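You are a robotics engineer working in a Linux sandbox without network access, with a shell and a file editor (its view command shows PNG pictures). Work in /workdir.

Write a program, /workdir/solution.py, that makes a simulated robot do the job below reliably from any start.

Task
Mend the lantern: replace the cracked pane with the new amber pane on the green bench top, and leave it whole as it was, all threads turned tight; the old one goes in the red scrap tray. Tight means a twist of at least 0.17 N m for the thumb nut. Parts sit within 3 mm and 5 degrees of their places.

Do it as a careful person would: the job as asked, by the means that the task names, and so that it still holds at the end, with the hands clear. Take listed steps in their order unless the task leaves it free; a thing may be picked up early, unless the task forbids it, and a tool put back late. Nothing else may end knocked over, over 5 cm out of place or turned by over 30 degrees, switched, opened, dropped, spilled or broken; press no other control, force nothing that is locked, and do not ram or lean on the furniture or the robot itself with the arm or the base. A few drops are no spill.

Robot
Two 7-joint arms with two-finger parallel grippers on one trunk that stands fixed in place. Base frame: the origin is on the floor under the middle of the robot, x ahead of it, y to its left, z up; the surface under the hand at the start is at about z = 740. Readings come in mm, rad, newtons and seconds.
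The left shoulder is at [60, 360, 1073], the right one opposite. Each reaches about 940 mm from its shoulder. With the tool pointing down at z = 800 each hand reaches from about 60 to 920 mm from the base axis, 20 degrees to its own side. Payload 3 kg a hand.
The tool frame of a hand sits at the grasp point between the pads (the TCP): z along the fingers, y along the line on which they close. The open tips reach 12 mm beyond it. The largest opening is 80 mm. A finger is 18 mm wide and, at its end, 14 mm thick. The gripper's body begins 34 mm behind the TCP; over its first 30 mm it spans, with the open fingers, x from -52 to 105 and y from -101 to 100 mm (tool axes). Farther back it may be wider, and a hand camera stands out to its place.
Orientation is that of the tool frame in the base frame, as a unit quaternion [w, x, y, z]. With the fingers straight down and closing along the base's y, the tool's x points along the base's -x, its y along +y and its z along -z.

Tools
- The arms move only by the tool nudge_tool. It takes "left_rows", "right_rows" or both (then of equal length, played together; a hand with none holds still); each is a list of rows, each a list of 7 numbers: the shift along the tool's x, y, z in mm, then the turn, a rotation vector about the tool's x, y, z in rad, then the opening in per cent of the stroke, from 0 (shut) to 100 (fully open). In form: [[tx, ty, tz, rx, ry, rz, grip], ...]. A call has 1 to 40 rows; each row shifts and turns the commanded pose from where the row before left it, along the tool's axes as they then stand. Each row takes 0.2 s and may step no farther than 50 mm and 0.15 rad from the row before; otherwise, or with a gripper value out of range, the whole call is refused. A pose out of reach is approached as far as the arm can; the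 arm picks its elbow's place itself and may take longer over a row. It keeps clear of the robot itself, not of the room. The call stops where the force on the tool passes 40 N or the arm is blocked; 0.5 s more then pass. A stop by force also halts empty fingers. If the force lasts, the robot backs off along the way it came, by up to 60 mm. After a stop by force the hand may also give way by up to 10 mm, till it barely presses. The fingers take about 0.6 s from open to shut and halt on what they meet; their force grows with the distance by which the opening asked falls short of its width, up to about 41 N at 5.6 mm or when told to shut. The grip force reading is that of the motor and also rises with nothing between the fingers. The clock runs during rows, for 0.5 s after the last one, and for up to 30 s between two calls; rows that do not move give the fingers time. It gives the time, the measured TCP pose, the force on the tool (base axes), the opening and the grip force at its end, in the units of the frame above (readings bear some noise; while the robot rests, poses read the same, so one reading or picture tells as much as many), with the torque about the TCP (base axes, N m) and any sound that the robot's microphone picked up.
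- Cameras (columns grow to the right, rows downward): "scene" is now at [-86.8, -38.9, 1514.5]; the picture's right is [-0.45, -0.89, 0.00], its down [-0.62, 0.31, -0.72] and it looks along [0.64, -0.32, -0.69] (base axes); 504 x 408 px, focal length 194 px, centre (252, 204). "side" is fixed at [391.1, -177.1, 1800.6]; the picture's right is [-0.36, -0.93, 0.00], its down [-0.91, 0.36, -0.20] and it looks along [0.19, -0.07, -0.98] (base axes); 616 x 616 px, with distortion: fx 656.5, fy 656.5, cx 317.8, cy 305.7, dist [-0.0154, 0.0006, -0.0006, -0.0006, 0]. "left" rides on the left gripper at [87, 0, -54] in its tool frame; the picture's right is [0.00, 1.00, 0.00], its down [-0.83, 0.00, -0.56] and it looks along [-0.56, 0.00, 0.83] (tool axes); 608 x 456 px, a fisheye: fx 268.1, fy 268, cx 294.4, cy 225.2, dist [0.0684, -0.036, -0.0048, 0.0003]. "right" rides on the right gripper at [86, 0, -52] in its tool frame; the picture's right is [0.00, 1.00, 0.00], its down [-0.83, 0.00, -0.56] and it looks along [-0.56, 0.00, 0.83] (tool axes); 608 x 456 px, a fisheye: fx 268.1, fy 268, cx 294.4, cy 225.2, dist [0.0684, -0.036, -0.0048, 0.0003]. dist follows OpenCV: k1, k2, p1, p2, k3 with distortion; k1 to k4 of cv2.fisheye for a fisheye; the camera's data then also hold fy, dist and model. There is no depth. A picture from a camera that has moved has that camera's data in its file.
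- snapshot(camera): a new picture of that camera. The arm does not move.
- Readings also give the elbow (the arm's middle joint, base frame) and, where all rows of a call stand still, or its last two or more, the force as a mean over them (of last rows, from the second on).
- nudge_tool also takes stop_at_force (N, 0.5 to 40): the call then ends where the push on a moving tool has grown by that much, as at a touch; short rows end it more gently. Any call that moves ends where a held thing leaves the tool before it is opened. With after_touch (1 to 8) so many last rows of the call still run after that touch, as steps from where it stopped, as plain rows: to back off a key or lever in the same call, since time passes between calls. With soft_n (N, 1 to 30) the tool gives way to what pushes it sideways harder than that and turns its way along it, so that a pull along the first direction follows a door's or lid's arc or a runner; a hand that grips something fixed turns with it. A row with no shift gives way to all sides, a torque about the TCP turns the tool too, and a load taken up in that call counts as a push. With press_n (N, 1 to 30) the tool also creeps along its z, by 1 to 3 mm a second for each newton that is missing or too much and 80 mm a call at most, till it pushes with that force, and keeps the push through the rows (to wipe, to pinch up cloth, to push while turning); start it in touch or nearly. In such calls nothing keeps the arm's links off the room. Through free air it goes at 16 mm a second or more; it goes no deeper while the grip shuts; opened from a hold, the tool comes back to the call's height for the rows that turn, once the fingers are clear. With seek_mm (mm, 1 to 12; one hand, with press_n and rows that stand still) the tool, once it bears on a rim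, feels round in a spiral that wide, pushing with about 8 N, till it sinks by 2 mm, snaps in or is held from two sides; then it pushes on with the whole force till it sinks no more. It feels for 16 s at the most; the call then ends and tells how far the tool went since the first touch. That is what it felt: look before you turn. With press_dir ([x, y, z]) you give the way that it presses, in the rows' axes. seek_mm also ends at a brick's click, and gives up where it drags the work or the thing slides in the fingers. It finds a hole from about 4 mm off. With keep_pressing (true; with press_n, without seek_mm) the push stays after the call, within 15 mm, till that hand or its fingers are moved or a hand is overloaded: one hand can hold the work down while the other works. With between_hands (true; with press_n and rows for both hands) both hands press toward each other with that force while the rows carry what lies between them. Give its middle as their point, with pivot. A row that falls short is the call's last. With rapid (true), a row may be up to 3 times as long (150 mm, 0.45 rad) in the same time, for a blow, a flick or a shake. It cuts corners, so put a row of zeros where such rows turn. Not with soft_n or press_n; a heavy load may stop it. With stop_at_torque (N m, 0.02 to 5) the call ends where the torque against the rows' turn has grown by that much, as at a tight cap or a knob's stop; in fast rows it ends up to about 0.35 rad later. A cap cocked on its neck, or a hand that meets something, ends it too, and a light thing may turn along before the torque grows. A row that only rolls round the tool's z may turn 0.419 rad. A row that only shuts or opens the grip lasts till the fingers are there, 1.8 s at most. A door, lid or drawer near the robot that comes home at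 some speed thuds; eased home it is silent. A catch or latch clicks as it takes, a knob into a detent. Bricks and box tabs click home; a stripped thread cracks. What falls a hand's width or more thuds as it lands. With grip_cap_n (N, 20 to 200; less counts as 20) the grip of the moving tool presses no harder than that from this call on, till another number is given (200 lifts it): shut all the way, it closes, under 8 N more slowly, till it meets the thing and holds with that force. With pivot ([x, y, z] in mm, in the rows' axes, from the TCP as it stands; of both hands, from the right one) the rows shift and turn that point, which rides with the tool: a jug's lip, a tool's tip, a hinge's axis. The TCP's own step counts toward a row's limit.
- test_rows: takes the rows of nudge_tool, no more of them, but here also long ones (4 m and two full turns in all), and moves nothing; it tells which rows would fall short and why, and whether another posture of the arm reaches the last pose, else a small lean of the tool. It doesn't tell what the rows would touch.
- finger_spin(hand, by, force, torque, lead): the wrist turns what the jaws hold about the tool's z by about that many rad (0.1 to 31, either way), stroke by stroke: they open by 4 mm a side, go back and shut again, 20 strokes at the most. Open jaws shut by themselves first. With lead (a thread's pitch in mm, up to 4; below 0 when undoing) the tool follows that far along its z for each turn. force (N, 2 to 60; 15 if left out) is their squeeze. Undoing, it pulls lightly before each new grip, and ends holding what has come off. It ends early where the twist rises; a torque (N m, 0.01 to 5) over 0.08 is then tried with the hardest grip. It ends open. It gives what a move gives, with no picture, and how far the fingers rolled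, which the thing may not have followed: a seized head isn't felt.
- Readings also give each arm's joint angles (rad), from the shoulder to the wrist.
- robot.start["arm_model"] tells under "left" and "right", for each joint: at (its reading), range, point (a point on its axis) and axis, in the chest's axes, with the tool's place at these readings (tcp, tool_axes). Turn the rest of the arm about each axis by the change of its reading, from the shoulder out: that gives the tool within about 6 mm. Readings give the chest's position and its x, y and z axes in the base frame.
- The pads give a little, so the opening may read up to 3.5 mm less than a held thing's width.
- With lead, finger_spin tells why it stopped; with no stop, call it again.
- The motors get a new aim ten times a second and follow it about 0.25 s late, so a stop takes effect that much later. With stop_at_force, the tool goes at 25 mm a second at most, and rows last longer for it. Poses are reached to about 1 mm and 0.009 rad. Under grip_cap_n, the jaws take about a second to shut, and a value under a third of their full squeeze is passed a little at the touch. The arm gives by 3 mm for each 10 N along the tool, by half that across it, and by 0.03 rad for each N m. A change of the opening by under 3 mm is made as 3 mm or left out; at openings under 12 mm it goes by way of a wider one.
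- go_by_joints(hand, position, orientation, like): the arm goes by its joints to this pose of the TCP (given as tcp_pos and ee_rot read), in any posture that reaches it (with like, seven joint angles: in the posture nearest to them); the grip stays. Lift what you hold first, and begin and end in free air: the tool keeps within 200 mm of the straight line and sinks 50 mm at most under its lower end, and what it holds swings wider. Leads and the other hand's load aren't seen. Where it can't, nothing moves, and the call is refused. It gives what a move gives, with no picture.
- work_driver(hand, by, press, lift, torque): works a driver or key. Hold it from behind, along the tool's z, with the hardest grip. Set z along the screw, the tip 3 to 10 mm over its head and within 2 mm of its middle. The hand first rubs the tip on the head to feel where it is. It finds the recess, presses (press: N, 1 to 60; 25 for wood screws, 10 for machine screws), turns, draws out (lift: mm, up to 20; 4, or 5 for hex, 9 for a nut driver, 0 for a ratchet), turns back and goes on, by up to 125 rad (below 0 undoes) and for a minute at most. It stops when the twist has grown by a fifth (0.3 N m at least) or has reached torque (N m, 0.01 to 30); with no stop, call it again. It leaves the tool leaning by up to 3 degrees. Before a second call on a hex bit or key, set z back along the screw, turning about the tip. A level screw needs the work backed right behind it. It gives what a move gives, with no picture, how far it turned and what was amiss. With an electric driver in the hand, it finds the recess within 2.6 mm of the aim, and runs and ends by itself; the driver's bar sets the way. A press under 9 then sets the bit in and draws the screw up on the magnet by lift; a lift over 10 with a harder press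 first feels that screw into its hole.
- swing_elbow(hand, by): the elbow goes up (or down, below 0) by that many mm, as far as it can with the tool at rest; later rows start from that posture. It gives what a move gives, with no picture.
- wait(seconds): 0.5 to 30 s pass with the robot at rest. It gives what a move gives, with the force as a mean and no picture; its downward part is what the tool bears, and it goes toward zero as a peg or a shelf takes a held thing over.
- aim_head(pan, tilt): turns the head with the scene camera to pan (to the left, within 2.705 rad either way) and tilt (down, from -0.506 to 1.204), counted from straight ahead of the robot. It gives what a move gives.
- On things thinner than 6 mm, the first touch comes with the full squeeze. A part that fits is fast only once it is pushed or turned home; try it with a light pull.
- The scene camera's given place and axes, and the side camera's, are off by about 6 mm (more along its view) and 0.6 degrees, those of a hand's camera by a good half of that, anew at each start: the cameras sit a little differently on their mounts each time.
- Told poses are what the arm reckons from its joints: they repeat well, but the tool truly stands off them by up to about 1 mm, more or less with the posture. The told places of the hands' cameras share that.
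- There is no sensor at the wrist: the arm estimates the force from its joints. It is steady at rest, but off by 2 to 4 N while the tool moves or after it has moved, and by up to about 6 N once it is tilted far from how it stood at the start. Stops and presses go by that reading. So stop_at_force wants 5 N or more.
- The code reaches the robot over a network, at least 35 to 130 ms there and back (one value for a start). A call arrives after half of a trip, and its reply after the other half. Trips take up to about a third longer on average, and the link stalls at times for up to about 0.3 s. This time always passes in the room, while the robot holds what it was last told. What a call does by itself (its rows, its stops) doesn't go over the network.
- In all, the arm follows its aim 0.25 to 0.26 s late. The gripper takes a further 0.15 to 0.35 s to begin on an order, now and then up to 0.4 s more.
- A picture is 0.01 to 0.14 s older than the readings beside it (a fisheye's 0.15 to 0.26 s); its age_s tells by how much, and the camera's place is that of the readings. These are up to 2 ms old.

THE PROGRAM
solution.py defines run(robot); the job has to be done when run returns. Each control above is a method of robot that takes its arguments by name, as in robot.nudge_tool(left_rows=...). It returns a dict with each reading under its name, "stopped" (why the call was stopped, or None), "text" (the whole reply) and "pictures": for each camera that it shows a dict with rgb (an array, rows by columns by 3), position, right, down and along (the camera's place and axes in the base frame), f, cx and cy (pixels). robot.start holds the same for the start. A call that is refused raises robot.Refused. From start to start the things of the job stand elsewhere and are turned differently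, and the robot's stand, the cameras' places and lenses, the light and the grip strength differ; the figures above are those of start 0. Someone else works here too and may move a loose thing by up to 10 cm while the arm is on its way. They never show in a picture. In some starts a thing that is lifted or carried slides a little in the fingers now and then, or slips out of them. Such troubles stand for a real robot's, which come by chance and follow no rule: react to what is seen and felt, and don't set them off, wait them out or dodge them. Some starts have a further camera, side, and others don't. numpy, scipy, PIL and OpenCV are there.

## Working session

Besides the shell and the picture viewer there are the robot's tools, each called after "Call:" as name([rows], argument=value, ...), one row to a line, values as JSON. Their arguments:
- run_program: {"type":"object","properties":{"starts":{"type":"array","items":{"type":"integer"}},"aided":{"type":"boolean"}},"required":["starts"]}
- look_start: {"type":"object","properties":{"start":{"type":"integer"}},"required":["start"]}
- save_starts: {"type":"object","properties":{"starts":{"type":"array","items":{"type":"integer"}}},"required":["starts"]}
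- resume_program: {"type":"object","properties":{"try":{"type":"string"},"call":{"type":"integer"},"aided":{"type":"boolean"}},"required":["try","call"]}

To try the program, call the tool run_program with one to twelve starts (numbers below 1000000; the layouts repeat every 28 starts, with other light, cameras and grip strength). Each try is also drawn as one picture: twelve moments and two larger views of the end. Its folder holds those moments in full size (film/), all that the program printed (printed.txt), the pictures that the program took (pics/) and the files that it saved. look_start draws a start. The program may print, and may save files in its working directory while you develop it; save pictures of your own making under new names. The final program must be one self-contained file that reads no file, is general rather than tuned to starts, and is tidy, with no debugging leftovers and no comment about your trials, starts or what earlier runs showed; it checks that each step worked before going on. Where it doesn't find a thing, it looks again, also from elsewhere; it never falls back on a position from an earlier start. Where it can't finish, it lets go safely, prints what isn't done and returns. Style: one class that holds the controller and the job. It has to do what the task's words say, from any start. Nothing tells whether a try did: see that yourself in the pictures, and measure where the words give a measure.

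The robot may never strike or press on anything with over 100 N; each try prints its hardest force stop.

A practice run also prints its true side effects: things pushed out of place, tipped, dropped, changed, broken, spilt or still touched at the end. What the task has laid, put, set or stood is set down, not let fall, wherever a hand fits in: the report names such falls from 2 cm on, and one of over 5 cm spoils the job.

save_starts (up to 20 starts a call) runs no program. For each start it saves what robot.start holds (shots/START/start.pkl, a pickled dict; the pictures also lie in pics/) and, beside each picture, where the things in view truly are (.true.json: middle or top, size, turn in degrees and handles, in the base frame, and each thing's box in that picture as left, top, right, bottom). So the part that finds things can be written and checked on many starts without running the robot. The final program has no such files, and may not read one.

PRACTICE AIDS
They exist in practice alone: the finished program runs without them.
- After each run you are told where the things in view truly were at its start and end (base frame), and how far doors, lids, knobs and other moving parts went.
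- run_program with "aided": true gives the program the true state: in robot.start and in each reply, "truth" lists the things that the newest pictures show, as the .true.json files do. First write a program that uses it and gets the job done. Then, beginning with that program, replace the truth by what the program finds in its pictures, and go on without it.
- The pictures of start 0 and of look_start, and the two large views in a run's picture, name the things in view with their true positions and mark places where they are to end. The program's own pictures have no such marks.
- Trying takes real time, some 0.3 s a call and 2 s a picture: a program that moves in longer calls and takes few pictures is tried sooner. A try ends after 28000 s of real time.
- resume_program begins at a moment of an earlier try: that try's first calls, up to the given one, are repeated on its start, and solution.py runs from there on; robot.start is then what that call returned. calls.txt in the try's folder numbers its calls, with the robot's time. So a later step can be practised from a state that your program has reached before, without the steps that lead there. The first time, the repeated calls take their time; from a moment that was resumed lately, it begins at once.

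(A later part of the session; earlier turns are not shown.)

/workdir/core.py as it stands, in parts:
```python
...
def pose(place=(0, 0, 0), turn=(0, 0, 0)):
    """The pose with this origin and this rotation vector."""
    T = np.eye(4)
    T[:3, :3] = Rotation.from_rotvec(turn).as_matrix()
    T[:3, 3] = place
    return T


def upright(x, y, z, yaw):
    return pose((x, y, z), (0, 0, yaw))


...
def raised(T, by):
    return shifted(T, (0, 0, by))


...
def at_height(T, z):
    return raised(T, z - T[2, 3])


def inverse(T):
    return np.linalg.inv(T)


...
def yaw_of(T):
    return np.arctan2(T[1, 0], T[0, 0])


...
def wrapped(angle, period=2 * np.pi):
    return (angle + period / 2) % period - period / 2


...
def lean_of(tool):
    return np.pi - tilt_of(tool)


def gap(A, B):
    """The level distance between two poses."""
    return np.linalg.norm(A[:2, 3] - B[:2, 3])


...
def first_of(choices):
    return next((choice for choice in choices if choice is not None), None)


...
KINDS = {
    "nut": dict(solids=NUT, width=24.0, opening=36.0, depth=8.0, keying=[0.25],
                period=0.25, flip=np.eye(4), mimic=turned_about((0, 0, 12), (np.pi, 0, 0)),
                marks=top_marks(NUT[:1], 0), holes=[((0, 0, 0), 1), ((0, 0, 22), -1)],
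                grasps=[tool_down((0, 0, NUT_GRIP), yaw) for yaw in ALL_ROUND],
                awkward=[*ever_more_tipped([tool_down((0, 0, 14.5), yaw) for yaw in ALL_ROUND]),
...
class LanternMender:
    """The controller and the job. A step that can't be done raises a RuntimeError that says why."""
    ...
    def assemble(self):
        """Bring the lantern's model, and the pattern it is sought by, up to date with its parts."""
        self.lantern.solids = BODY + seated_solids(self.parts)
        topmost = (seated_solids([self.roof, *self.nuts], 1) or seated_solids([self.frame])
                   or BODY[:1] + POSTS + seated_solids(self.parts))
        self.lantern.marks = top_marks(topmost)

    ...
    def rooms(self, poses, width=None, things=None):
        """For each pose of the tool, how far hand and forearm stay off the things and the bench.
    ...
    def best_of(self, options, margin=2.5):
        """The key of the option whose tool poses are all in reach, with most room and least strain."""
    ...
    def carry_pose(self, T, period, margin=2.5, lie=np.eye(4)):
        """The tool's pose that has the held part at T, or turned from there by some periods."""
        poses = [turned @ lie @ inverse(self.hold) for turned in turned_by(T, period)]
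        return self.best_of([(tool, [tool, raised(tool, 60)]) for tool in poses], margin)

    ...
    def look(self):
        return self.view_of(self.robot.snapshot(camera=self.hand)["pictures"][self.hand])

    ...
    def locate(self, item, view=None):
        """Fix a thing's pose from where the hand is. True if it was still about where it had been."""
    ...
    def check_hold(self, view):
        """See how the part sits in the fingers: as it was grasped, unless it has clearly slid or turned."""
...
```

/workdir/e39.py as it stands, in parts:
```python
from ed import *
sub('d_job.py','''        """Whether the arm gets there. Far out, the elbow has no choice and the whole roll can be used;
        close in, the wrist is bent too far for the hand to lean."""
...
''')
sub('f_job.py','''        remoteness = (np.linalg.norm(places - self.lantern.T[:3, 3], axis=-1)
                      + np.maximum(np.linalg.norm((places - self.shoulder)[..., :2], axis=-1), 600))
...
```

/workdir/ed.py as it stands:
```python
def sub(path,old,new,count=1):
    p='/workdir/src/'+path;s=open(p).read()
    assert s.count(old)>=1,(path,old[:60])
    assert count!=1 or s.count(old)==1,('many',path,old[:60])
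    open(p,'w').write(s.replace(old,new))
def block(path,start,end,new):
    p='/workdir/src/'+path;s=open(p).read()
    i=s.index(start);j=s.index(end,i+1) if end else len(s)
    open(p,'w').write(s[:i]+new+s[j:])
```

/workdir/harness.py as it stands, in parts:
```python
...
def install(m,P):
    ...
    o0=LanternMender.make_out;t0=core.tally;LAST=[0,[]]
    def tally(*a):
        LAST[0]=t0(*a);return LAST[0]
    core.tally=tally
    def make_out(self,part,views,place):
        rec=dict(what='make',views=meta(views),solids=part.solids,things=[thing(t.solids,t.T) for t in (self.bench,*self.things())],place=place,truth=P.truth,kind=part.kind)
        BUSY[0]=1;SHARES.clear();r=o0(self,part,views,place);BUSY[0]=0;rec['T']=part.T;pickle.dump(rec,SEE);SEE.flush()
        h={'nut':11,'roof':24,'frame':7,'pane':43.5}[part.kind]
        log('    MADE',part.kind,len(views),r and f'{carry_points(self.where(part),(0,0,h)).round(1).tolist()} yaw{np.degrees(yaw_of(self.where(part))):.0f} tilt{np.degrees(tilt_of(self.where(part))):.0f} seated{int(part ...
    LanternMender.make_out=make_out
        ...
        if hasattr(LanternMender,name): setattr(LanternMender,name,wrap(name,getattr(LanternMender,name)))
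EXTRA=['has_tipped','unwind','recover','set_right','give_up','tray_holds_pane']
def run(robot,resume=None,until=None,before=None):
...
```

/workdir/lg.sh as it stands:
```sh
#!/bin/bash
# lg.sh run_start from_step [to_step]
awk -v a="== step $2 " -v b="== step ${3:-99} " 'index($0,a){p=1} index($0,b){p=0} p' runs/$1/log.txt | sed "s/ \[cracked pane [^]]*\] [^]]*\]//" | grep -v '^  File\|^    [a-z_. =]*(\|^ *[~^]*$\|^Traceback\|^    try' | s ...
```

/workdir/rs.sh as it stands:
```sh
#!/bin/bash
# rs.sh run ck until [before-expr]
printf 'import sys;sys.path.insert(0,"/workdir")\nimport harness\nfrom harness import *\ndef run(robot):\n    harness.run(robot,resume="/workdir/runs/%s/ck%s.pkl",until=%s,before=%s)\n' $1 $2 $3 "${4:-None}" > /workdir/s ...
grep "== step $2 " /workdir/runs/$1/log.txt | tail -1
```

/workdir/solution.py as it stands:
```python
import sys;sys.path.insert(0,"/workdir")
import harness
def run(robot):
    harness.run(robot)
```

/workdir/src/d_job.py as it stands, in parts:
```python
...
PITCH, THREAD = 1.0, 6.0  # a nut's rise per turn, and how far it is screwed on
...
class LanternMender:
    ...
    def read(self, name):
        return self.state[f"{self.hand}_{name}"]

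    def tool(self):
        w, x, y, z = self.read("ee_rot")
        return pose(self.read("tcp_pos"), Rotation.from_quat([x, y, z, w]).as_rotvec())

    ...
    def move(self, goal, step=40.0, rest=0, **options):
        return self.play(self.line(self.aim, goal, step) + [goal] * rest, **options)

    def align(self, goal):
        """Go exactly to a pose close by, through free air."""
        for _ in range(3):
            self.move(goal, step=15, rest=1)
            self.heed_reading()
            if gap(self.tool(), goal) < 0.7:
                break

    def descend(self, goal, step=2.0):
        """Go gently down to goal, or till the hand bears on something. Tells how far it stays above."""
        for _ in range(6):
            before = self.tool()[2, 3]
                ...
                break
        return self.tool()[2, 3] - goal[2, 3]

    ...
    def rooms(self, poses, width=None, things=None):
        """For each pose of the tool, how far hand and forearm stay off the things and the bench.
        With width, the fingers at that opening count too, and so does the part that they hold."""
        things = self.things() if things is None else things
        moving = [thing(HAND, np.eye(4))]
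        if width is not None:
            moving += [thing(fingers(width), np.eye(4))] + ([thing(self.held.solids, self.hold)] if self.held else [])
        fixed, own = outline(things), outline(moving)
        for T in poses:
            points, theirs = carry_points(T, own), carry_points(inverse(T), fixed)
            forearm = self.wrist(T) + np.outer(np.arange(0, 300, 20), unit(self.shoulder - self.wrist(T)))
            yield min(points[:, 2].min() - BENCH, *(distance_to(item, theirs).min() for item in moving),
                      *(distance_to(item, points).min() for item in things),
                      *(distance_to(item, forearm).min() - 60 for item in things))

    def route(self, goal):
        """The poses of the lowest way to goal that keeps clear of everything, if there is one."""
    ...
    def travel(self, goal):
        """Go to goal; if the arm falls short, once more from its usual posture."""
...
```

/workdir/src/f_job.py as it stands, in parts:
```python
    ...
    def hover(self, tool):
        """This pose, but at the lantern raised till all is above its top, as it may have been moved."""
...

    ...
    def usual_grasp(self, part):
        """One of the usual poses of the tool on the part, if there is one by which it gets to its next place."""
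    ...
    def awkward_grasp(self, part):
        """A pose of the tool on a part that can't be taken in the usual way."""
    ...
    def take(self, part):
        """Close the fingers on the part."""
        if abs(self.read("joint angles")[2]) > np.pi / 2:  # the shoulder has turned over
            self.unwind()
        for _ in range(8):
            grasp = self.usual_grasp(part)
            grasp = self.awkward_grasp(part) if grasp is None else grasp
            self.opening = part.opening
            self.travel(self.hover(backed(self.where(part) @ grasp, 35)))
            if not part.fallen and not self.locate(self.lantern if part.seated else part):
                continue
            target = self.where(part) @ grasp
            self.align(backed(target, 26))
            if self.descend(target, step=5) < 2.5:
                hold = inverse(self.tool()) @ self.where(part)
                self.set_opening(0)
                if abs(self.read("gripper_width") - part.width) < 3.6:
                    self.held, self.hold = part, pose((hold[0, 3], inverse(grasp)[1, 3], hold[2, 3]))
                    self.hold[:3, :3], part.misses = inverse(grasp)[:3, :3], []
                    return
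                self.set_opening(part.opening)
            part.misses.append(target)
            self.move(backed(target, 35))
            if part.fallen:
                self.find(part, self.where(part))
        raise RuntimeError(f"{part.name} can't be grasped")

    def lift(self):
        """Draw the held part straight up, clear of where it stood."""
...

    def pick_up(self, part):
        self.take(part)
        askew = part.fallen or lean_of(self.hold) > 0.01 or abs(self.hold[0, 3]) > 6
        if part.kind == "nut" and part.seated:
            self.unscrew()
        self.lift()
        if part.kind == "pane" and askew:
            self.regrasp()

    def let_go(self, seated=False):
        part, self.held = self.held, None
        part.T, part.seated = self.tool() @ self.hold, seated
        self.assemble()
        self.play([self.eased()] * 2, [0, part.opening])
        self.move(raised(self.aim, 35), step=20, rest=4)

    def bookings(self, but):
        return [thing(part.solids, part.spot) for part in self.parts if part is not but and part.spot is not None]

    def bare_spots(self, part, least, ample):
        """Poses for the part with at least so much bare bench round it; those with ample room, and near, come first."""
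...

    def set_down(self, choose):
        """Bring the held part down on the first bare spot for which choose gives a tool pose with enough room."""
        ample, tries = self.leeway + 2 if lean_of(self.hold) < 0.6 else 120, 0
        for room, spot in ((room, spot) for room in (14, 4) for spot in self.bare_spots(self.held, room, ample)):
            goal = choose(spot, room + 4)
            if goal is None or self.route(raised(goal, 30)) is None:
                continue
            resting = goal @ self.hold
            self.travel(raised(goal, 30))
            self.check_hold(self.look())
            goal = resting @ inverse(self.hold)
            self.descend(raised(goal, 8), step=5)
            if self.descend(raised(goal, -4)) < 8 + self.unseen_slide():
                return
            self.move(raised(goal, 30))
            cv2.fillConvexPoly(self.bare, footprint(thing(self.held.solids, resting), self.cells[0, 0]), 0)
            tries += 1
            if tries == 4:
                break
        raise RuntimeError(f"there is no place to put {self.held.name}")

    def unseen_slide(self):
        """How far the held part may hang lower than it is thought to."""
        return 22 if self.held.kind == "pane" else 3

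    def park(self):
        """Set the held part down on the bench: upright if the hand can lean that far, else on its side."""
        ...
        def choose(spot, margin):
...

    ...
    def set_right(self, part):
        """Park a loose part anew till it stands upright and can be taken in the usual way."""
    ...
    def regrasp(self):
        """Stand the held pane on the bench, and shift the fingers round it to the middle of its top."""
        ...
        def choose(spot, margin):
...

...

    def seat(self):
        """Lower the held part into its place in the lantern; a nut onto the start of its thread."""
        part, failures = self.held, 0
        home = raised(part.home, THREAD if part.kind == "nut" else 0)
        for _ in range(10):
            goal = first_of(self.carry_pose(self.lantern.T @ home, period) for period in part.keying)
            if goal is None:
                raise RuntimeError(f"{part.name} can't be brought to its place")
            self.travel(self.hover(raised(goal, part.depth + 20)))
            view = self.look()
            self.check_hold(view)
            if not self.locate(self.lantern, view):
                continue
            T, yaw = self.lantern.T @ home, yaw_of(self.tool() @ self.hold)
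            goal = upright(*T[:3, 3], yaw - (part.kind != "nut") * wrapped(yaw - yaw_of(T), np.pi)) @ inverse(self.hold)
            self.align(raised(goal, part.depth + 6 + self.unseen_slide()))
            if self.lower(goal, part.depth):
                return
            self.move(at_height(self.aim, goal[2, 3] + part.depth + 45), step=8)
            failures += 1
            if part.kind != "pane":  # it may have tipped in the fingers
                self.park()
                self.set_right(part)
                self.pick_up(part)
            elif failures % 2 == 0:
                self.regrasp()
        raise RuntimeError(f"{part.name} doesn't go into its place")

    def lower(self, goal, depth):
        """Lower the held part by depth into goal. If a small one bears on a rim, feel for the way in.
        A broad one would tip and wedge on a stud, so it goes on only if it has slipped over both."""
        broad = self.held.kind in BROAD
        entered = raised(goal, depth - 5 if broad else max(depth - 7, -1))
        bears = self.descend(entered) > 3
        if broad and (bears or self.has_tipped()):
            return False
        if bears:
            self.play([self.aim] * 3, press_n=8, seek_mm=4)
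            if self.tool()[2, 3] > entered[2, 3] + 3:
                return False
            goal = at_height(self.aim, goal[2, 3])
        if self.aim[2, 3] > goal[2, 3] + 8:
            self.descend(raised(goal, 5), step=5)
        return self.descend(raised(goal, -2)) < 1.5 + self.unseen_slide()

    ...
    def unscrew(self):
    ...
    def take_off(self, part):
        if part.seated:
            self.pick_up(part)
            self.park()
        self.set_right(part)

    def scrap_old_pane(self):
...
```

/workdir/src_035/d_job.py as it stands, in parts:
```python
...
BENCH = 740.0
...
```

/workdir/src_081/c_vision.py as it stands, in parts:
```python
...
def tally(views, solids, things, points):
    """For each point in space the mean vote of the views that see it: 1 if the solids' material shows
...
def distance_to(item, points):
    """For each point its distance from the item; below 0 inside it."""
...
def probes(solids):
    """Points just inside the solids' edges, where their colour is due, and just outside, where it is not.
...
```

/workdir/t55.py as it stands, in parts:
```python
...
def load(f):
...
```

```bash
cd /workdir && W=230 ./lg.sh 083_start292 8 | head -40 | sed 's/ q7 .*E\[[^]]*\]//'; W=260 ./lg.sh 083_start289 1 | tail -62 | head -40
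```

```text
== step 8 put on the roof call 217 t 468 real 555 cpu 39
 > set_right the roof
 > take the roof
  #218 [474] 22  p[408.3, 291.2, 816.1] F[1.1, -0.4, -0.7] Mz0.17 w49.7
  #219 snap
    fit roof 1v share 0.11 n21 (409.4,289.5,740.1 135.9 tilt0.2) moved[ 0.07 -0.73  0.  ] err[ 46.3  -56.5    0.06] 0.9
    search black 0.66@364,345,740/136 0.51@384,323,740/136 0.33@407,308,740/141
    fit roof 1v share 0.96 n110 (363.1,346.2,740.1 134.8) moved[-1.2   0.97  0.  ] err[0.12 0.16 0.06] -0.2
    fit roof 1v share 0.48 n80 (385.0,324.0,740.1 134.6) moved[0.66 1.27 0.  ] err[ 21.98 -22.05   0.06] -0.4
    awkward tip0.20 lean0.20 cam0.20 G[ 0.  0. 42.] stretch268 cpu0.2
  #220 [478] 15  p[370.5, 346.1, 815.9] F[-1.0, -1.0, 0.6] Mz0.33 w49.7
  #221 snap
    fit roof 1v share 0.92 n147 (363.2,346.0,740.1 134.8) moved[ 0.06 -0.13  0.  ] err[0.18 0.02 0.06] -0.2
  #222 [479] 2  p[367.8, 346.0, 807.2] F[0.1, 0.8, 1.1] Mz0.21 w49.7
  #223 [481] 6 SF p[363.3, 345.9, 782.1] F[0.0, -0.7, -0.4] Mz0.01 w49.7
  #224 [483] 1  p[363.3, 345.9, 782.1] F[0.3, -0.7, 0.5] Mz0.06 w26.6
 > lift
  #225 [485] 5  p[363.2, 346.4, 817.9] F[0.4, 0.2, -1.7] Mz0.14 w26.6
 > seat
  #226 test every row is in reach
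  #227 test every row is in reach
  #228 [489] 15  p[594.6, 235.2, 937.4] F[-0.1, -0.5, -2.8] Mz0.06 w26.6
  #229 snap
 > check_hold 
    fit roof 1v share 0.99 n138 (594.7,235.1,895.7 135.2 tilt0.2) moved[-0.06 -0.03  0.3 ] err[ 0.59  0.16 -0.33] 0.2
    hold [-8.13 -0.03 40.93] [-0.075, -0.188, 0.751]
    fit white lantern 1v share 0.00 n0 (594.4,234.7,740.0 135.3) moved[0. 0. 0.] err[ 0.4 -0.3  0. ] 0.3
    search wood 0.17@587,235,740/136 0.13@627,195,740/136 0.11@627,275,740/136
 > find the lantern 
  #230 [492] 13  p[604.1, 408.3, 1040.2] F[0.3, 1.5, -3.4] Mz-0.04 w26.6
  #231 snap
  #232 [496] 15  p[426.4, 274.1, 1040.0] F[0.1, 1.0, -2.4] Mz0.15 w26.6
    HELD off [-0.77 -1.2  -3.59] tilt 8 11
  #233 snap
  #234 [502] 25  p[431.2, 291.0, 1040.3] F[0.4, -0.8, -3.2] Mz0.08 w26.6
    HELD off [ 0.41  1.34 -3.89] tilt 5 11
  #235 snap
  #236 [506] 14  p[626.7, 65.4, 1040.6] F[0.4, -0.3, -2.9] Mz0.02 w26.6
    HELD off [ 1.61 -0.34 -3.18] tilt 5 11
  #237 snap
  #96 test every row is in reach
  #97 test every row is in reach
  #98 [228] 5  p[871.1, 103.2, 785.5] F[-2.1, -0.4, -3.1] Mz-0.04 w23.4 q7 -3.17 Q[-0.03, 1.31, 0.54, 1.01, -0.62, 0.44] E[385, 328, 1085] hardest press of base, trunk or arm so far: 76 N stops so far: 3
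  #99 snap
 > check_hold 
    fit nut 1v share 0.49 n33 (869.2,104.3,789.4 -132.7 tilt49.7) moved[-0.06 -0.03 -0.18] err[0.38 0.04 0.28] -22.7 tilt127
    hold [-4.    0.11 -0.65] [-1.668, -2.312, 0.288]
  #100 [229] 4 SF p[871.0, 102.9, 784.0] F[0.3, 1.8, -3.6] Mz-0.2 w23.4 q7 -3.17 Q[-0.03, 1.32, 0.53, 1.01, -0.62, 0.44] E[385, 327, 1084] hardest press of base, trunk or arm so far: 76 N stops so far: 3 row 2: force
  #101 [230] 3 SF p[874.2, 102.9, 775.8] F[-3.0, -1.6, -3.5] Mz0.06 w23.4 q7 -3.173 Q[-0.01, 1.35, 0.52, 0.96, -0.62, 0.43] E[384, 322, 1073] the left forearm leant on something, up to 16 N hardest press of base, trunk or arm so far: 76 N stops so far: 3
  #102 [232] 7 SF p[878.5, 101.8, 777.9] F[-3.5, -1.1, -2.9] Mz0.08 w23.4 q7 -3.178 Q[-0.01, 1.36, 0.53, 0.94, -0.62, 0.43] E[384, 320, 1068] the left forearm leant on something, up to 47 N hardest press of base, trunk or arm so far: 76 N stops so far: 4 row 7
  #103 [233] 1  p[872.3, 102.6, 791.2] F[-3.0, -0.9, -2.8] Mz0.02 w23.4 q7 -3.168 Q[-0.03, 1.31, 0.54, 1.01, -0.62, 0.44] E[385, 327, 1087] the left forearm leant on something, up to 7 N hardest press of base, trunk or arm so far: 76 N stops so far: 4
  #104 test every row is in reach
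  #105 test every row is in reach
  #106 [235] 5  p[888.2, 102.6, 791.4] F[-3.4, -1.4, -3.3] Mz0.1 w23.4 q7 -3.231 Q[0.01, 1.39, 0.56, 0.85, -0.59, 0.52] E[383, 314, 1062] hardest press of base, trunk or arm so far: 76 N stops so far: 4
    HELD off [ 0.88 -1.15  5.15] tilt 126 130
  #107 snap
 > check_hold 
    fit nut 1v share 0.68 n47 (884.5,104.6,790.0 -132.8 tilt49.9) moved[-0.37  0.11  0.07] err[-1.25  1.26 -5.08] -22.8 tilt126
    hold [-4.29  0.2  -0.9 ] [-1.668, -2.312, 0.288]
  #108 [236] 5 SF p[889.3, 102.2, 770.3] F[-2.5, -2.2, -1.5] Mz0.28 w23.4 q7 -3.259 Q[0.03, 1.46, 0.56, 0.76, -0.58, 0.52] E[380, 305, 1039] hardest press of base, trunk or arm so far: 76 N stops so far: 4
  #109 [238] 7 SF p[894.3, 103.1, 772.1] F[-3.9, -1.2, -2.8] Mz0.07 w23.4 q7 -3.272 Q[0.05, 1.49, 0.56, 0.69, -0.57, 0.53] E[378, 299, 1028] the left forearm leant on something, up to 45 N hardest press of base, trunk or arm so far: 76 N stops so far: 4
  #110 [239] 1  p[888.4, 102.0, 790.3] F[-2.8, -1.1, -3.5] Mz-0.07 w23.4 q7 -3.227 Q[0.01, 1.39, 0.56, 0.84, -0.59, 0.52] E[383, 312, 1060] the left forearm leant on something, up to 45 N hardest press of base, trunk or arm so far: 76 N stops so far: 4
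EXC RuntimeError('there is no place to put a thumb nut') take_off set_right park set_down
 > give_up
 > park
  #111 test every row is in reach
  #112 test every row is in reach
  #113 [250] 40  p[370.5, 197.4, 1000.0] F[2.9, -0.4, -1.9] Mz-0.15 w23.4 q7 -0.037 Q[0.03, 0.03, 0.43, 2.23, 0.04, 1.69] E[143, 324, 1387] hardest press of base, trunk or arm so far: 76 N stops so far: 4
  #114 [253] 12  p[354.0, 200.3, 790.9] F[0.2, 0.8, -0.6] Mz-0.04 w23.4 q7 0.182 Q[0.06, 0.5, 0.39, 2.3, -0.12, 1.24] E[276, 316, 1314] hardest press of base, trunk or arm so far: 76 N stops so far: 4
    HELD off [-0.85 -0.05  4.78] tilt 105 112
  #115 snap
 > check_hold 
    fit nut 1v share 0.68 n47 (357.0,199.0,788.3 60.6 tilt68.5) moved[-0.27 -0.14  0.05] err[ 0.58 -0.09 -4.73] -11.4 tilt105
    hold [-4.12 -0.03 -0.78] [-1.668, -2.312, 0.288]
  #116 [255] 5 SF p[354.4, 201.0, 769.1] F[1.0, -2.0, 0.4] Mz-0.25 w23.4 q7 0.195 Q[0.07, 0.55, 0.37, 2.29, -0.14, 1.19] E[289, 314, 1302] hardest press of base, trunk or arm so far: 76 N stops so far: 4
  #117 [257] 7 SF p[354.3, 201.0, 757.1] F[0.2, -0.5, -0.8] Mz-0.08 w23.4 q7 0.201 Q[0.08, 0.59, 0.36, 2.28, -0.15, 1.17] E[296, 313, 1294] hardest press of base, trunk or arm so far: 76 N stops so far: 4
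 > let_go
  #118 [258] 2  p[354.4, 201.0, 757.0] F[0.1, -0.5, -0.1] Mz-0.08 w36.4 q7 0.201 Q[0.08, 0.59, 0.36, 2.28, -0.15, 1.17] E[296, 313, 1294] hardest press of base, trunk or arm so far: 76 N stops so far: 4
  #119 [260] 6  p[354.2, 200.5, 792.0] F[1.4, -0.9, -2.7] Mz-0.13 w36.4 q7 0.182 Q[0.06, 0.49, 0.38, 2.31, -0.12, 1.23] E[274, 316, 1316] hardest press of base, trunk or arm so far: 76 N stops so far: 4
 > find a thumb nut 
```

```bash
cd /workdir && cp -r src src_083 && cat > e40.py <<'EOF'
from ed import *
sub('d_job.py','''                      *(distance_to(item, forearm).min() - 60 for item in things))''',
'''                      *(distance_to(item, forearm).min() - girth for item in things))''')
sub('d_job.py','''            yield min(points[:, 2].min() - BENCH, *(distance_to(item, theirs).min() for item in moving),
''','''            girth = 60 + 55 * lean_of(T)  # a leaning hand brings the bulky side of the wrist down
            yield min(points[:, 2].min() - BENCH, *(distance_to(item, theirs).min() for item in moving),
''')
sub('f_job.py','''        """Close the fingers on the part."""''','''        """Close the fingers on the part. True if that is by one of the usual grasps."""''')
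sub('f_job.py','''            grasp = self.usual_grasp(part)
            grasp = self.awkward_grasp(part) if grasp is None else grasp
''','''            usual = self.usual_grasp(part)
            grasp = self.awkward_grasp(part) if usual is None else usual
''')
sub('f_job.py','''inverse(grasp)[:3, :3], []
                    return
''','''inverse(grasp)[:3, :3], []
                    return usual is not None
''')
block('f_job.py','    def pick_up(','    def let_go(','''    def pick_up(self, part):
        """Take the part off its place. True if the hand then has it by one of the usual grasps."""
        usual = self.take(part)
        if part.kind == "nut" and part.seated:
            self.unscrew()
        self.lift()
        if part.kind == "pane" and not usual:
            self.regrasp()
        return usual or part.kind == "pane"

    def fetch(self, part):
        """Pick up a loose part; till that is by one of the usual grasps, park it anew."""
        for _ in range(8):
            if self.pick_up(part):
                return
            self.park()
        raise RuntimeError(f"{part.name} can't be stood up")

''')
block('f_job.py','    def set_down(','    def unseen_slide(','''    def set_down(self, choose):
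        """Bring the held part down on the first bare spot for which choose gives a tool pose with enough room."""
        ample, blocked = self.leeway + 2 if lean_of(self.hold) < 0.6 else 120, []
        for room, spot in ((room, spot) for room in (14, 4) for spot in self.bare_spots(self.held, room, ample)):
            goal = choose(spot, room + 4) if all(gap(spot, other) > 80 for other in blocked) else None
            if goal is None or self.route(raised(goal, 30)) is None:
                continue
            resting = goal @ self.hold
            self.travel(raised(goal, 30))
            self.check_hold(self.look())
            goal = resting @ inverse(self.hold)
            self.descend(raised(goal, 8), step=5)
            if self.descend(raised(goal, -4)) < 8 + self.unseen_slide():
                return
            self.move(raised(goal, 30))
            blocked.append(spot)
            if len(blocked) == 4:
                break
        raise RuntimeError(f"there is no place to put {self.held.name}")

''')
block('f_job.py','    def seat(','    def lower(','''    def seat(self):
        """Lower the held part into its place in the lantern; a nut onto the start of its thread."""
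        part, failures = self.held, 0
        home = raised(part.home, THREAD if part.kind == "nut" else 0)
        for attempt in range(10):
            goal = first_of(self.carry_pose(self.lantern.T @ home, period) for period in part.keying)
            if goal is None:
                raise RuntimeError(f"{part.name} can't be brought to its place")
            self.travel(self.hover(raised(goal, part.depth + 20)))
            view = self.look()
            self.check_hold(view)
            if self.locate(self.lantern, view):
                T, yaw = self.lantern.T @ home, yaw_of(self.tool() @ self.hold)
                yaw -= (part.kind != "nut") * wrapped(yaw - yaw_of(T), np.pi)
                goal = upright(*T[:3, 3], yaw) @ inverse(self.hold)
                self.align(raised(goal, part.depth + 6 + self.unseen_slide()))
                if self.lower(goal, part.depth):
                    return
                self.move(at_height(self.aim, goal[2, 3] + part.depth + 45), step=8)
            elif attempt % 3 < 2:
                continue
            failures += 1
            if part.kind != "pane":  # it may have tipped in the fingers
                self.park()
                self.fetch(part)
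            elif failures % 2 == 0:
                self.regrasp()
        raise RuntimeError(f"{part.name} doesn't go into its place")

''')
sub('f_job.py','''        if part.kind != "pane":
            self.set_right(part)
        if part.seated:
            return
        self.pick_up(part)
        self.seat()
''','''        if part.seated:
            return
        self.fetch(part)
        self.seat()
''')
EOF
python e40.py && ./build.sh && python - <<'EOF'
import re
s=open('/workdir/harness.py').read()
s=s.replace("""    def tally(*a):
        LAST[0]=t0(*a);return LAST[0]""","""    def tally(*a):
        r=t0(*a)
        if LAST[0] is None: LAST[0]=r
        return r""")
s=s.replace("BUSY[0]=1;SHARES.clear();r=o0","BUSY[0]=1;LAST[0]=None;SHARES.clear();r=o0")
s=s.replace("'best',max([(round(float(v+s),2),round(float(v),2)) for v,s in zip(LAST[0]@probes(part.solids)[1],SHARES)]),","'best',bestlog(part),")
s=s.replace("    def make_out(self,part,views,place):","""    def bestlog(part):
        try: return max([(round(float(v+s),2),round(float(v),2)) for v,s in zip(LAST[0]@probes(part.solids)[1],SHARES)])
        except Exception as e: return 'n/a'
    def make_out(self,part,views,place):""")
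s=s.replace("'set_right',","'set_right','fetch',")
open('/workdir/harness.py','w').write(s)
EOF
cat t58.py; sed -n 1,409p src/c_vision.py | grep -n '^def ' ; grep -n "def tumbled_poses" -A48 src/c_vision.py
```

```text
import sys,pickle,time,numpy as np
sys.path.insert(0,'/workdir')
t=time.time()
from core import *
print('import',time.time()-t)
np.set_printoptions(suppress=True,precision=2,linewidth=200)
def mk(ck):
    v=pickle.load(open('runs/'+ck,'rb'))['vars'];m=LanternMender.__new__(LanternMender);m.__dict__.update(v)
    for p in m.parts: s=p.solids;vars(p).update(KINDS[p.kind]);p.solids=s
    m.can_follow=lambda T:True
    return m
def lastT(run):
    f=open('runs/'+run+'/see.pkl','rb');T=None
    while True:
        try:r=pickle.load(f)
        except EOFError:break
        if r['what']=='make' and r['T'] is not None:T=r['T']
    return T
for ck,k,T in (('074_start274/ck2.pkl',1,lastT('074_start274')),('074_start285/ck10.pkl',0,lastT('074_start285')),
   *[('076_start1005/ck10.pkl',0,upright(351,-437,752,y)@pose(turn=(1.48,0,0))@pose((0,0,-11))) for y in (0,.8,1.6,2.4,3.2,4,4.8,5.6)]):
    m=mk(ck);n=m.nuts[k];n.T=T;n.seated=False;n.fallen=True;m.assemble();t=time.time()
    try:
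        G=m.awkward_grasp(n);W=T@G;print(ck,'tip',round(lean_of(G),2),'lean',round(lean_of(W),2),W[:3,3],W[:3,2],round(m.stretch(W)),round(time.time()-t,1))
    except RuntimeError as e: print(ck,e,T[:3,3],T[:3,2],round(time.time()-t,1))
11:def make_view(picture, mount=np.eye(4), hidden_by=()):
29:def remounted(views, mount):
34:def lens(view, angle):
41:def project(view, points, T=None):
49:def rays_through(view, pixels):
56:def in_picture(view, pixels, margin=3):
64:def sample(image, pixels):
69:def cast(origin, rays, things):
97:def edge_points(solids, eye=np.zeros(3)):
124:def find_edges(view, item, others, reach):
158:def fit(item, views, others=(), play=FLAT, reaches=(8, 5, 3, 2, 2), axes=None, mount_play=(0,) * 6):
195:def likeness(view, material):
203:def level_grid(middle, cells, step):
209:def visible(view, points, things=()):
217:def plan_view(view, material, grid, others=()):
222:def survey(views, material, grid, others):
228:def top_marks(solids, ground=None, rim=8.0):
249:def leaflet_marks():
260:def search(views, marks, around, radius, yaws, others=(), step=2.5, count=3):
283:def tally(views, solids, things, points):
299:def sightings(views, solids, things, around, step=7.0):
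310:def tumbled_poses(views, solids, things, place):
335:def hole_evidence(views, item, holes, things):
348:def crack_share(view, T, things):
360:def pane_shows(views, T, things):
366:def pane_shift(view, T):
374:def distance_to(item, points):
386:def outline(things):
391:def probes(solids):
402:def size_of(solids):
407:def footprint(item, corner):
310:def tumbled_poses(views, solids, things, place):
311-    """For each range of tilt the pose near place, not sunk into the bench, that the views' votes favour."""
312-    size, (points, weights) = size_of(solids), probes(solids)
313-    step, corner, inner = size / 50, place - 0.8 * size, points[weights > 0]
314-    space = corner + step * np.moveaxis(np.indices((81,) * 3), 0, -1)
315-    votes = gaussian_filter(tally(views, solids, things, space), 0.8)
316-
317-    def placed(states):
318-        turns = Rotation.from_euler("zyz", states[3:].T).as_matrix()
319-        origins = place + states[:3].T - turns @ inner.mean(0)
320-        origins[:, 2] = np.maximum(origins[:, 2], BENCH + INSET - (turns[:, 2] @ inner.T).min(1))
321-        return turns, origins
322-
323-    def doubt(states):
324-        turns, origins = placed(states)
325-        cells = np.round(((turns @ points.T).T + (origins - corner).T) / step).astype(int).swapaxes(0, 1)
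326-        return -weights @ votes[tuple(np.clip(cells, 0, 80))]
327-
328-    shifts, around = [(-8 - size / 4, 8 + size / 4)] * 3, (-np.pi, np.pi)
329-    best = [differential_evolution(doubt, [*shifts, around, (tilt - 0.2, tilt + 0.2), around], maxiter=50, popsize=25,
330-                                   tol=0, seed=0, polish=False, vectorized=True, updating="deferred").x
331-            for tilt in np.linspace(0, np.pi, 9)]
332-    return [pose(origin, Rotation.from_matrix(turn).as_rotvec()) for turn, origin in zip(*placed(np.transpose(best)))]
333-
334-
335-def hole_evidence(views, item, holes, things):
336-    """How well dark dots show at those of the item's spots that are holes (1), and at none of the others (-1)."""
337-    signs = []
338-    for spot, sign in holes:
339-        patch = carry_points(item.T, level_grid(np.array(spot), 5, 1.0))
340-        for view in views:
341-            facing = abs(unit(view.T[:3, 3] - patch[5, 5]) @ item.T[:3, 2]) > 0.4
342-            if facing and visible(view, patch, [item, *things]).all():
343-                shade = sample(view.rgb, project(view, patch)).sum(-1)
344-                signs.append(sign * (0.65 - shade[2:-2, 2:-2].min() / np.median(shade)))
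345-    return np.mean(signs or 0)
346-
347-
348-def crack_share(view, T, things):
349-    """How much of the face of the pane at T is crossed by pale lines; -1 if it isn't seen well."""
350-    toward = unit(carry_points(inverse(T), view.T[:3, 3]) - PANE[0].middle)
351-    x, z = np.meshgrid(np.arange(-36, 36.1, 1.0), np.arange(14, 74.1, 1.0))
352-    points = carry_points(T, np.stack([x, np.full_like(x, 2.5 * np.sign(toward[1])), z], -1))
353-    seen = cv2.erode(visible(view, points, things).astype(np.uint8), np.ones((7, 7))) > 0
354-    if abs(toward[1]) < 0.45 or seen.mean() < 0.45:
355-        return -1.0
356-    blue = cv2.GaussianBlur(sample(view.rgb, project(view, points))[..., 2], (0, 0), 0.8)
357-    return (cv2.morphologyEx(blue, cv2.MORPH_TOPHAT, np.ones((11, 11)))[seen] > 10).mean()
358-
```

```bash
cd /workdir && cat > t60.py <<'EOF'
import sys,pickle,time,glob,numpy as np
sys.path.insert(0,'/workdir')
from core import *
np.set_printoptions(suppress=True,precision=2,linewidth=200)
def mk(ck):
    v=pickle.load(open(ck,'rb'))['vars'];m=LanternMender.__new__(LanternMender);m.__dict__.update(v)
    for p in m.parts: s=p.solids;vars(p).update(KINDS[p.kind]);vars(p).setdefault('misses',[]);p.solids=s
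    m.can_follow=lambda T:True
    return m
seen={}
for f in sorted(glob.glob('runs/0[678]*_start*/ck5.pkl')):
    s=int(f.split('start')[1].split('/')[0]);seen[s%28]=f
for L in sorted(seen):
    m=mk(seen[L]);p=m.old_pane
    if not p.seated: print(L,'skip');continue
    G=m.usual_grasp(p);aw=G is None
    if aw: G=m.awkward_grasp(p);G=p.grasps[0]
    p.seated=False;m.assemble();m.held=p;m.hold=inverse(G);m.opening=0;m.aim=raised(m.lantern.T@p.home@G,130)
    options=[]
    for yaw in yaw_of(m.tray.T) + np.arange(0, 2 * np.pi, np.pi / 12):
        for back, turn in ((42, 0), (42, np.pi), (28, 0), (28, np.pi)):
            foot = upright(*m.tray.T[:2, 3], BENCH + 5.5, yaw) @ pose((0, back, 0), (0.66, 0, 0))
            goal = foot @ upright(0, 0, 0, turn) @ inverse(m.hold)
            options.append((goal, [goal, raised(goal, 40)]))
    ok=[o for o in options if all(map(m.reaches,o[1])) and min(m.rooms(o[1]))>3]
    g=m.best_of(options,3);r=g is not None and m.route(raised(g,40)) is not None
    m.held=None;p.T=None;n=m.new_pane;u=m.usual_grasp(n)
    try: a=u is None and round(lean_of(m.awkward_grasp(n)),2)
    except RuntimeError as e: a=str(e)
    print(L,seen[L][5:18],'oldawk',aw,'tray options',len(ok),'route',r,'new awkward',a)
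EOF
python t60.py; python t58.py
```

```text
0 074_start280/ oldawk False tray options 32 route True new awkward False
1 074_start281/ oldawk False tray options 35 route True new awkward False
2 074_start282/ oldawk False tray options 37 route True new awkward False
3 074_start283/ oldawk False tray options 34 route True new awkward False
4 072_start256/ oldawk False tray options 43 route True new awkward 0.3
5 074_start285/ oldawk False tray options 41 route True new awkward 0.5
6 083_start286/ oldawk False tray options 39 route True new awkward False
7 083_start287/ oldawk False tray options 28 route True new awkward False
8 083_start288/ oldawk False tray options 52 route True new awkward 0.4
9 073_start261/ oldawk False tray options 5 route True new awkward 0.5
10 083_start290/ oldawk False tray options 24 route True new awkward 0.45
11 083_start291/ oldawk False tray options 6 route True new awkward 0.4
12 083_start292/ oldawk False tray options 34 route True new awkward 0.25
13 083_start293/ oldawk False tray options 19 route True new awkward 0.5
14 083_start294/ oldawk False tray options 29 route True new awkward False
15 083_start295/ oldawk False tray options 37 route True new awkward False
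16 083_start296/ oldawk False tray options 26 route True new awkward False
17 083_start297/ oldawk False tray options 21 route True new awkward 0.3
18 071_start242/ oldawk False tray options 49 route True new awkward 0.7
19 071_start243/ oldawk False tray options 68 route True new awkward 0.25
20 073_start272/ oldawk False tray options 32 route True new awkward False
21 073_start273/ oldawk False tray options 35 route True new awkward False
22 071_start246/ oldawk False tray options 25 route True new awkward False
23 074_start275/ oldawk False tray options 27 route True new awkward False
24 074_start276/ oldawk False tray options 2 route True new awkward the new pane lies where the fingers can't get round it
25 076_start1005 oldawk False tray options 30 route True new awkward False
26 076_start1006 oldawk False tray options 20 route True new awkward 0.5
27 074_start279/ oldawk False tray options 43 route True new awkward False
import 0.3972320556640625
074_start274/ck2.pkl a thumb nut lies where the fingers can't get round it [ 578.25 -186.13  741.05] [-0.09  0.28  0.95] 13.0
074_start285/ck10.pkl tip 2.16 lean 0.18 [650.29 115.14 876.45] [-0.16  0.08 -0.98] 590 6.4
076_start1005/ck10.pkl tip 0.65 lean 0.83 [ 351.   -440.49  762.32] [-0.04  0.74 -0.67] 330 0.5
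076_start1005/ck10.pkl tip 0.65 lean 0.83 [ 353.5  -439.43  762.32] [-0.56  0.48 -0.67] 400 0.6
076_start1005/ck10.pkl tip 1.17 lean 0.35 [ 354.48 -436.9   762.32] [-0.31  0.16 -0.94] 305 1.2
076_start1005/ck10.pkl tip 0.98 lean 0.53 [ 353.35 -434.43  762.32] [-0.44 -0.26 -0.86] 319 0.7
076_start1005/ck10.pkl tip 1.5 lean 0.29 [ 350.8  -433.52  762.32] [-0.28 -0.   -0.96] 286 1.0
076_start1005/ck10.pkl tip 1.7 lean 0.22 [ 348.36 -434.72  757.32] [-0.19  0.11 -0.98] 273 0.6
076_start1005/ck10.pkl tip 1.6 lean 0.24 [ 347.53 -437.3   762.32] [-0.14  0.2  -0.97] 267 0.4
076_start1005/ck10.pkl tip 1.3 lean 0.28 [ 348.8  -439.7   762.32] [-0.04  0.27 -0.96] 259 0.5
```

```bash
cd /workdir && cat > e41.py <<'EOF'
from ed import *
sub('d_job.py','''            girth = 60 + 55 * lean_of(T)  # a leaning hand brings the bulky side of the wrist down
''','''            girth = 60 + 0.6 * max(0, BENCH + 190 - forearm[0, 2])  # the wrist is bulky where it comes down low
''')
EOF
python e41.py && ./build.sh && python t60.py | awk '{printf "%s:%s/%s/%s ",$1,$7,$9,$12}'; python t58.py | cut -c1-110
```

```text
0:32/True/False 1:35/True/False 2:37/True/False 3:34/True/False 4:48/True/0.3 5:43/True/0.55 6:39/True/False 7:28/True/False 8:52/True/0.4 9:17/True/0.55 10:24/True/0.45 11:22/True/0.4 12:46/True/0.25 13:19/True/0.55 14:29/True/False 15:37/True/False 16:26/True/False 17:38/True/0.3 18:49/True/0.7 19:76/True/0.25 20:32/True/False 21:35/True/False 22:25/True/False 23:27/True/False 24:12/True/0.65 25:30/True/False 26:40/True/0.55 27:43/True/False import 0.42507028579711914
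074_start274/ck2.pkl a thumb nut lies where the fingers can't get round it [ 578.25 -186.13  741.05] [-0.09  0
074_start285/ck10.pkl tip 2.16 lean 0.18 [650.29 115.14 876.45] [-0.16  0.08 -0.98] 590 6.8
076_start1005/ck10.pkl tip 0.65 lean 0.83 [ 351.   -440.49  762.32] [-0.04  0.74 -0.67] 330 0.5
076_start1005/ck10.pkl tip 0.65 lean 0.83 [ 353.5  -439.43  762.32] [-0.56  0.48 -0.67] 400 0.6
076_start1005/ck10.pkl tip 1.17 lean 0.35 [ 354.48 -436.9   762.32] [-0.31  0.16 -0.94] 305 1.2
076_start1005/ck10.pkl tip 0.98 lean 0.53 [ 353.35 -434.43  762.32] [-0.44 -0.26 -0.86] 319 0.7
076_start1005/ck10.pkl tip 1.5 lean 0.29 [ 350.8  -433.52  762.32] [-0.28 -0.   -0.96] 286 1.0
076_start1005/ck10.pkl tip 1.7 lean 0.22 [ 348.36 -434.72  757.32] [-0.19  0.11 -0.98] 273 0.6
076_start1005/ck10.pkl tip 1.6 lean 0.24 [ 347.53 -437.3   762.32] [-0.14  0.2  -0.97] 267 0.4
076_start1005/ck10.pkl tip 1.3 lean 0.28 [ 348.8  -439.7   762.32] [-0.04  0.27 -0.96] 259 0.5
```

```bash
cd /workdir && ./rs.sh 083_start289 1 2
```

```text
== step 1 take off the first nut call 73 t 182 real 208 cpu 22
```

Call:
resume_program(try="083_start289", call=73, aided=true)

```text
start 289: the program ran to its end; ended at 461 s after 322 calls; force stops 0; side effects: none; picture: runs/084_start289/film.png
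truly, at the start (base frame, mm): white lantern middle [669.0, 48.0, 807.0], turned -33.0 degrees; amber pane middle [626.0, 76.0, 795.0], turned 57.0 degrees; amber pane middle [713.0, 19.0, 795.0], turned 57.0 degrees; amber pane middle [866.0, -60.0, 791.0], turned -45.0 degrees; lantern frame middle [669.0, 48.0, 847.0], turned -33.0 degrees; lantern roof middle [669.0, 48.0, 878.0], turned -33.0 degrees; thumb nut middle [597.0, 33.0, 871.0], turned -33.0 degrees; thumb nut middle [741.0, 63.0, 871.0], turned -33.0 degrees; cracked pane middle [641.0, 4.0, 795.0], turned -33.0 degrees; red scrap tray top [778.0, -170.0, 744.0], turned -45.0 degrees; leaflet middle [670.0, 388.0, 885.0], turned -48.0 degrees; red scrap tray middle [778.0, -170.0, 752.0], turned -45.0 degrees
truly, at the end (base frame, mm): white lantern middle [672.0, 46.0, 807.0], turned -33.0 degrees; amber pane middle [701.0, 89.0, 795.0], turned -33.0 degrees; amber pane middle [629.0, 74.0, 795.0], turned 57.0 degrees; amber pane middle [716.0, 17.0, 795.0], turned 57.0 degrees; amber pane middle [866.0, -60.0, 791.0], turned -45.0 degrees; lantern frame middle [672.0, 46.0, 847.0], turned -33.0 degrees; lantern roof middle [672.0, 46.0, 878.0], turned -33.0 degrees; thumb nut middle [600.0, 31.0, 871.0], turned -33.0 degrees; thumb nut middle [634.0, 162.0, 751.0], turned 138.0 degrees; cracked pane middle [643.0, 2.0, 795.0], turned -33.0 degrees; red scrap tray top [778.0, -170.0, 744.0], turned -45.0 degrees; leaflet middle [672.0, 389.0, 885.0], turned -47.0 degrees
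truly, parts that move: light switch rocker turns from -7 (shut) to 7 (open) degrees: 7 at the start, 7 to 7 on the way, 7 at the end
Stopped: the arm can't get to where it has to go. Not done: take off the first nut, take off the second nut.
```

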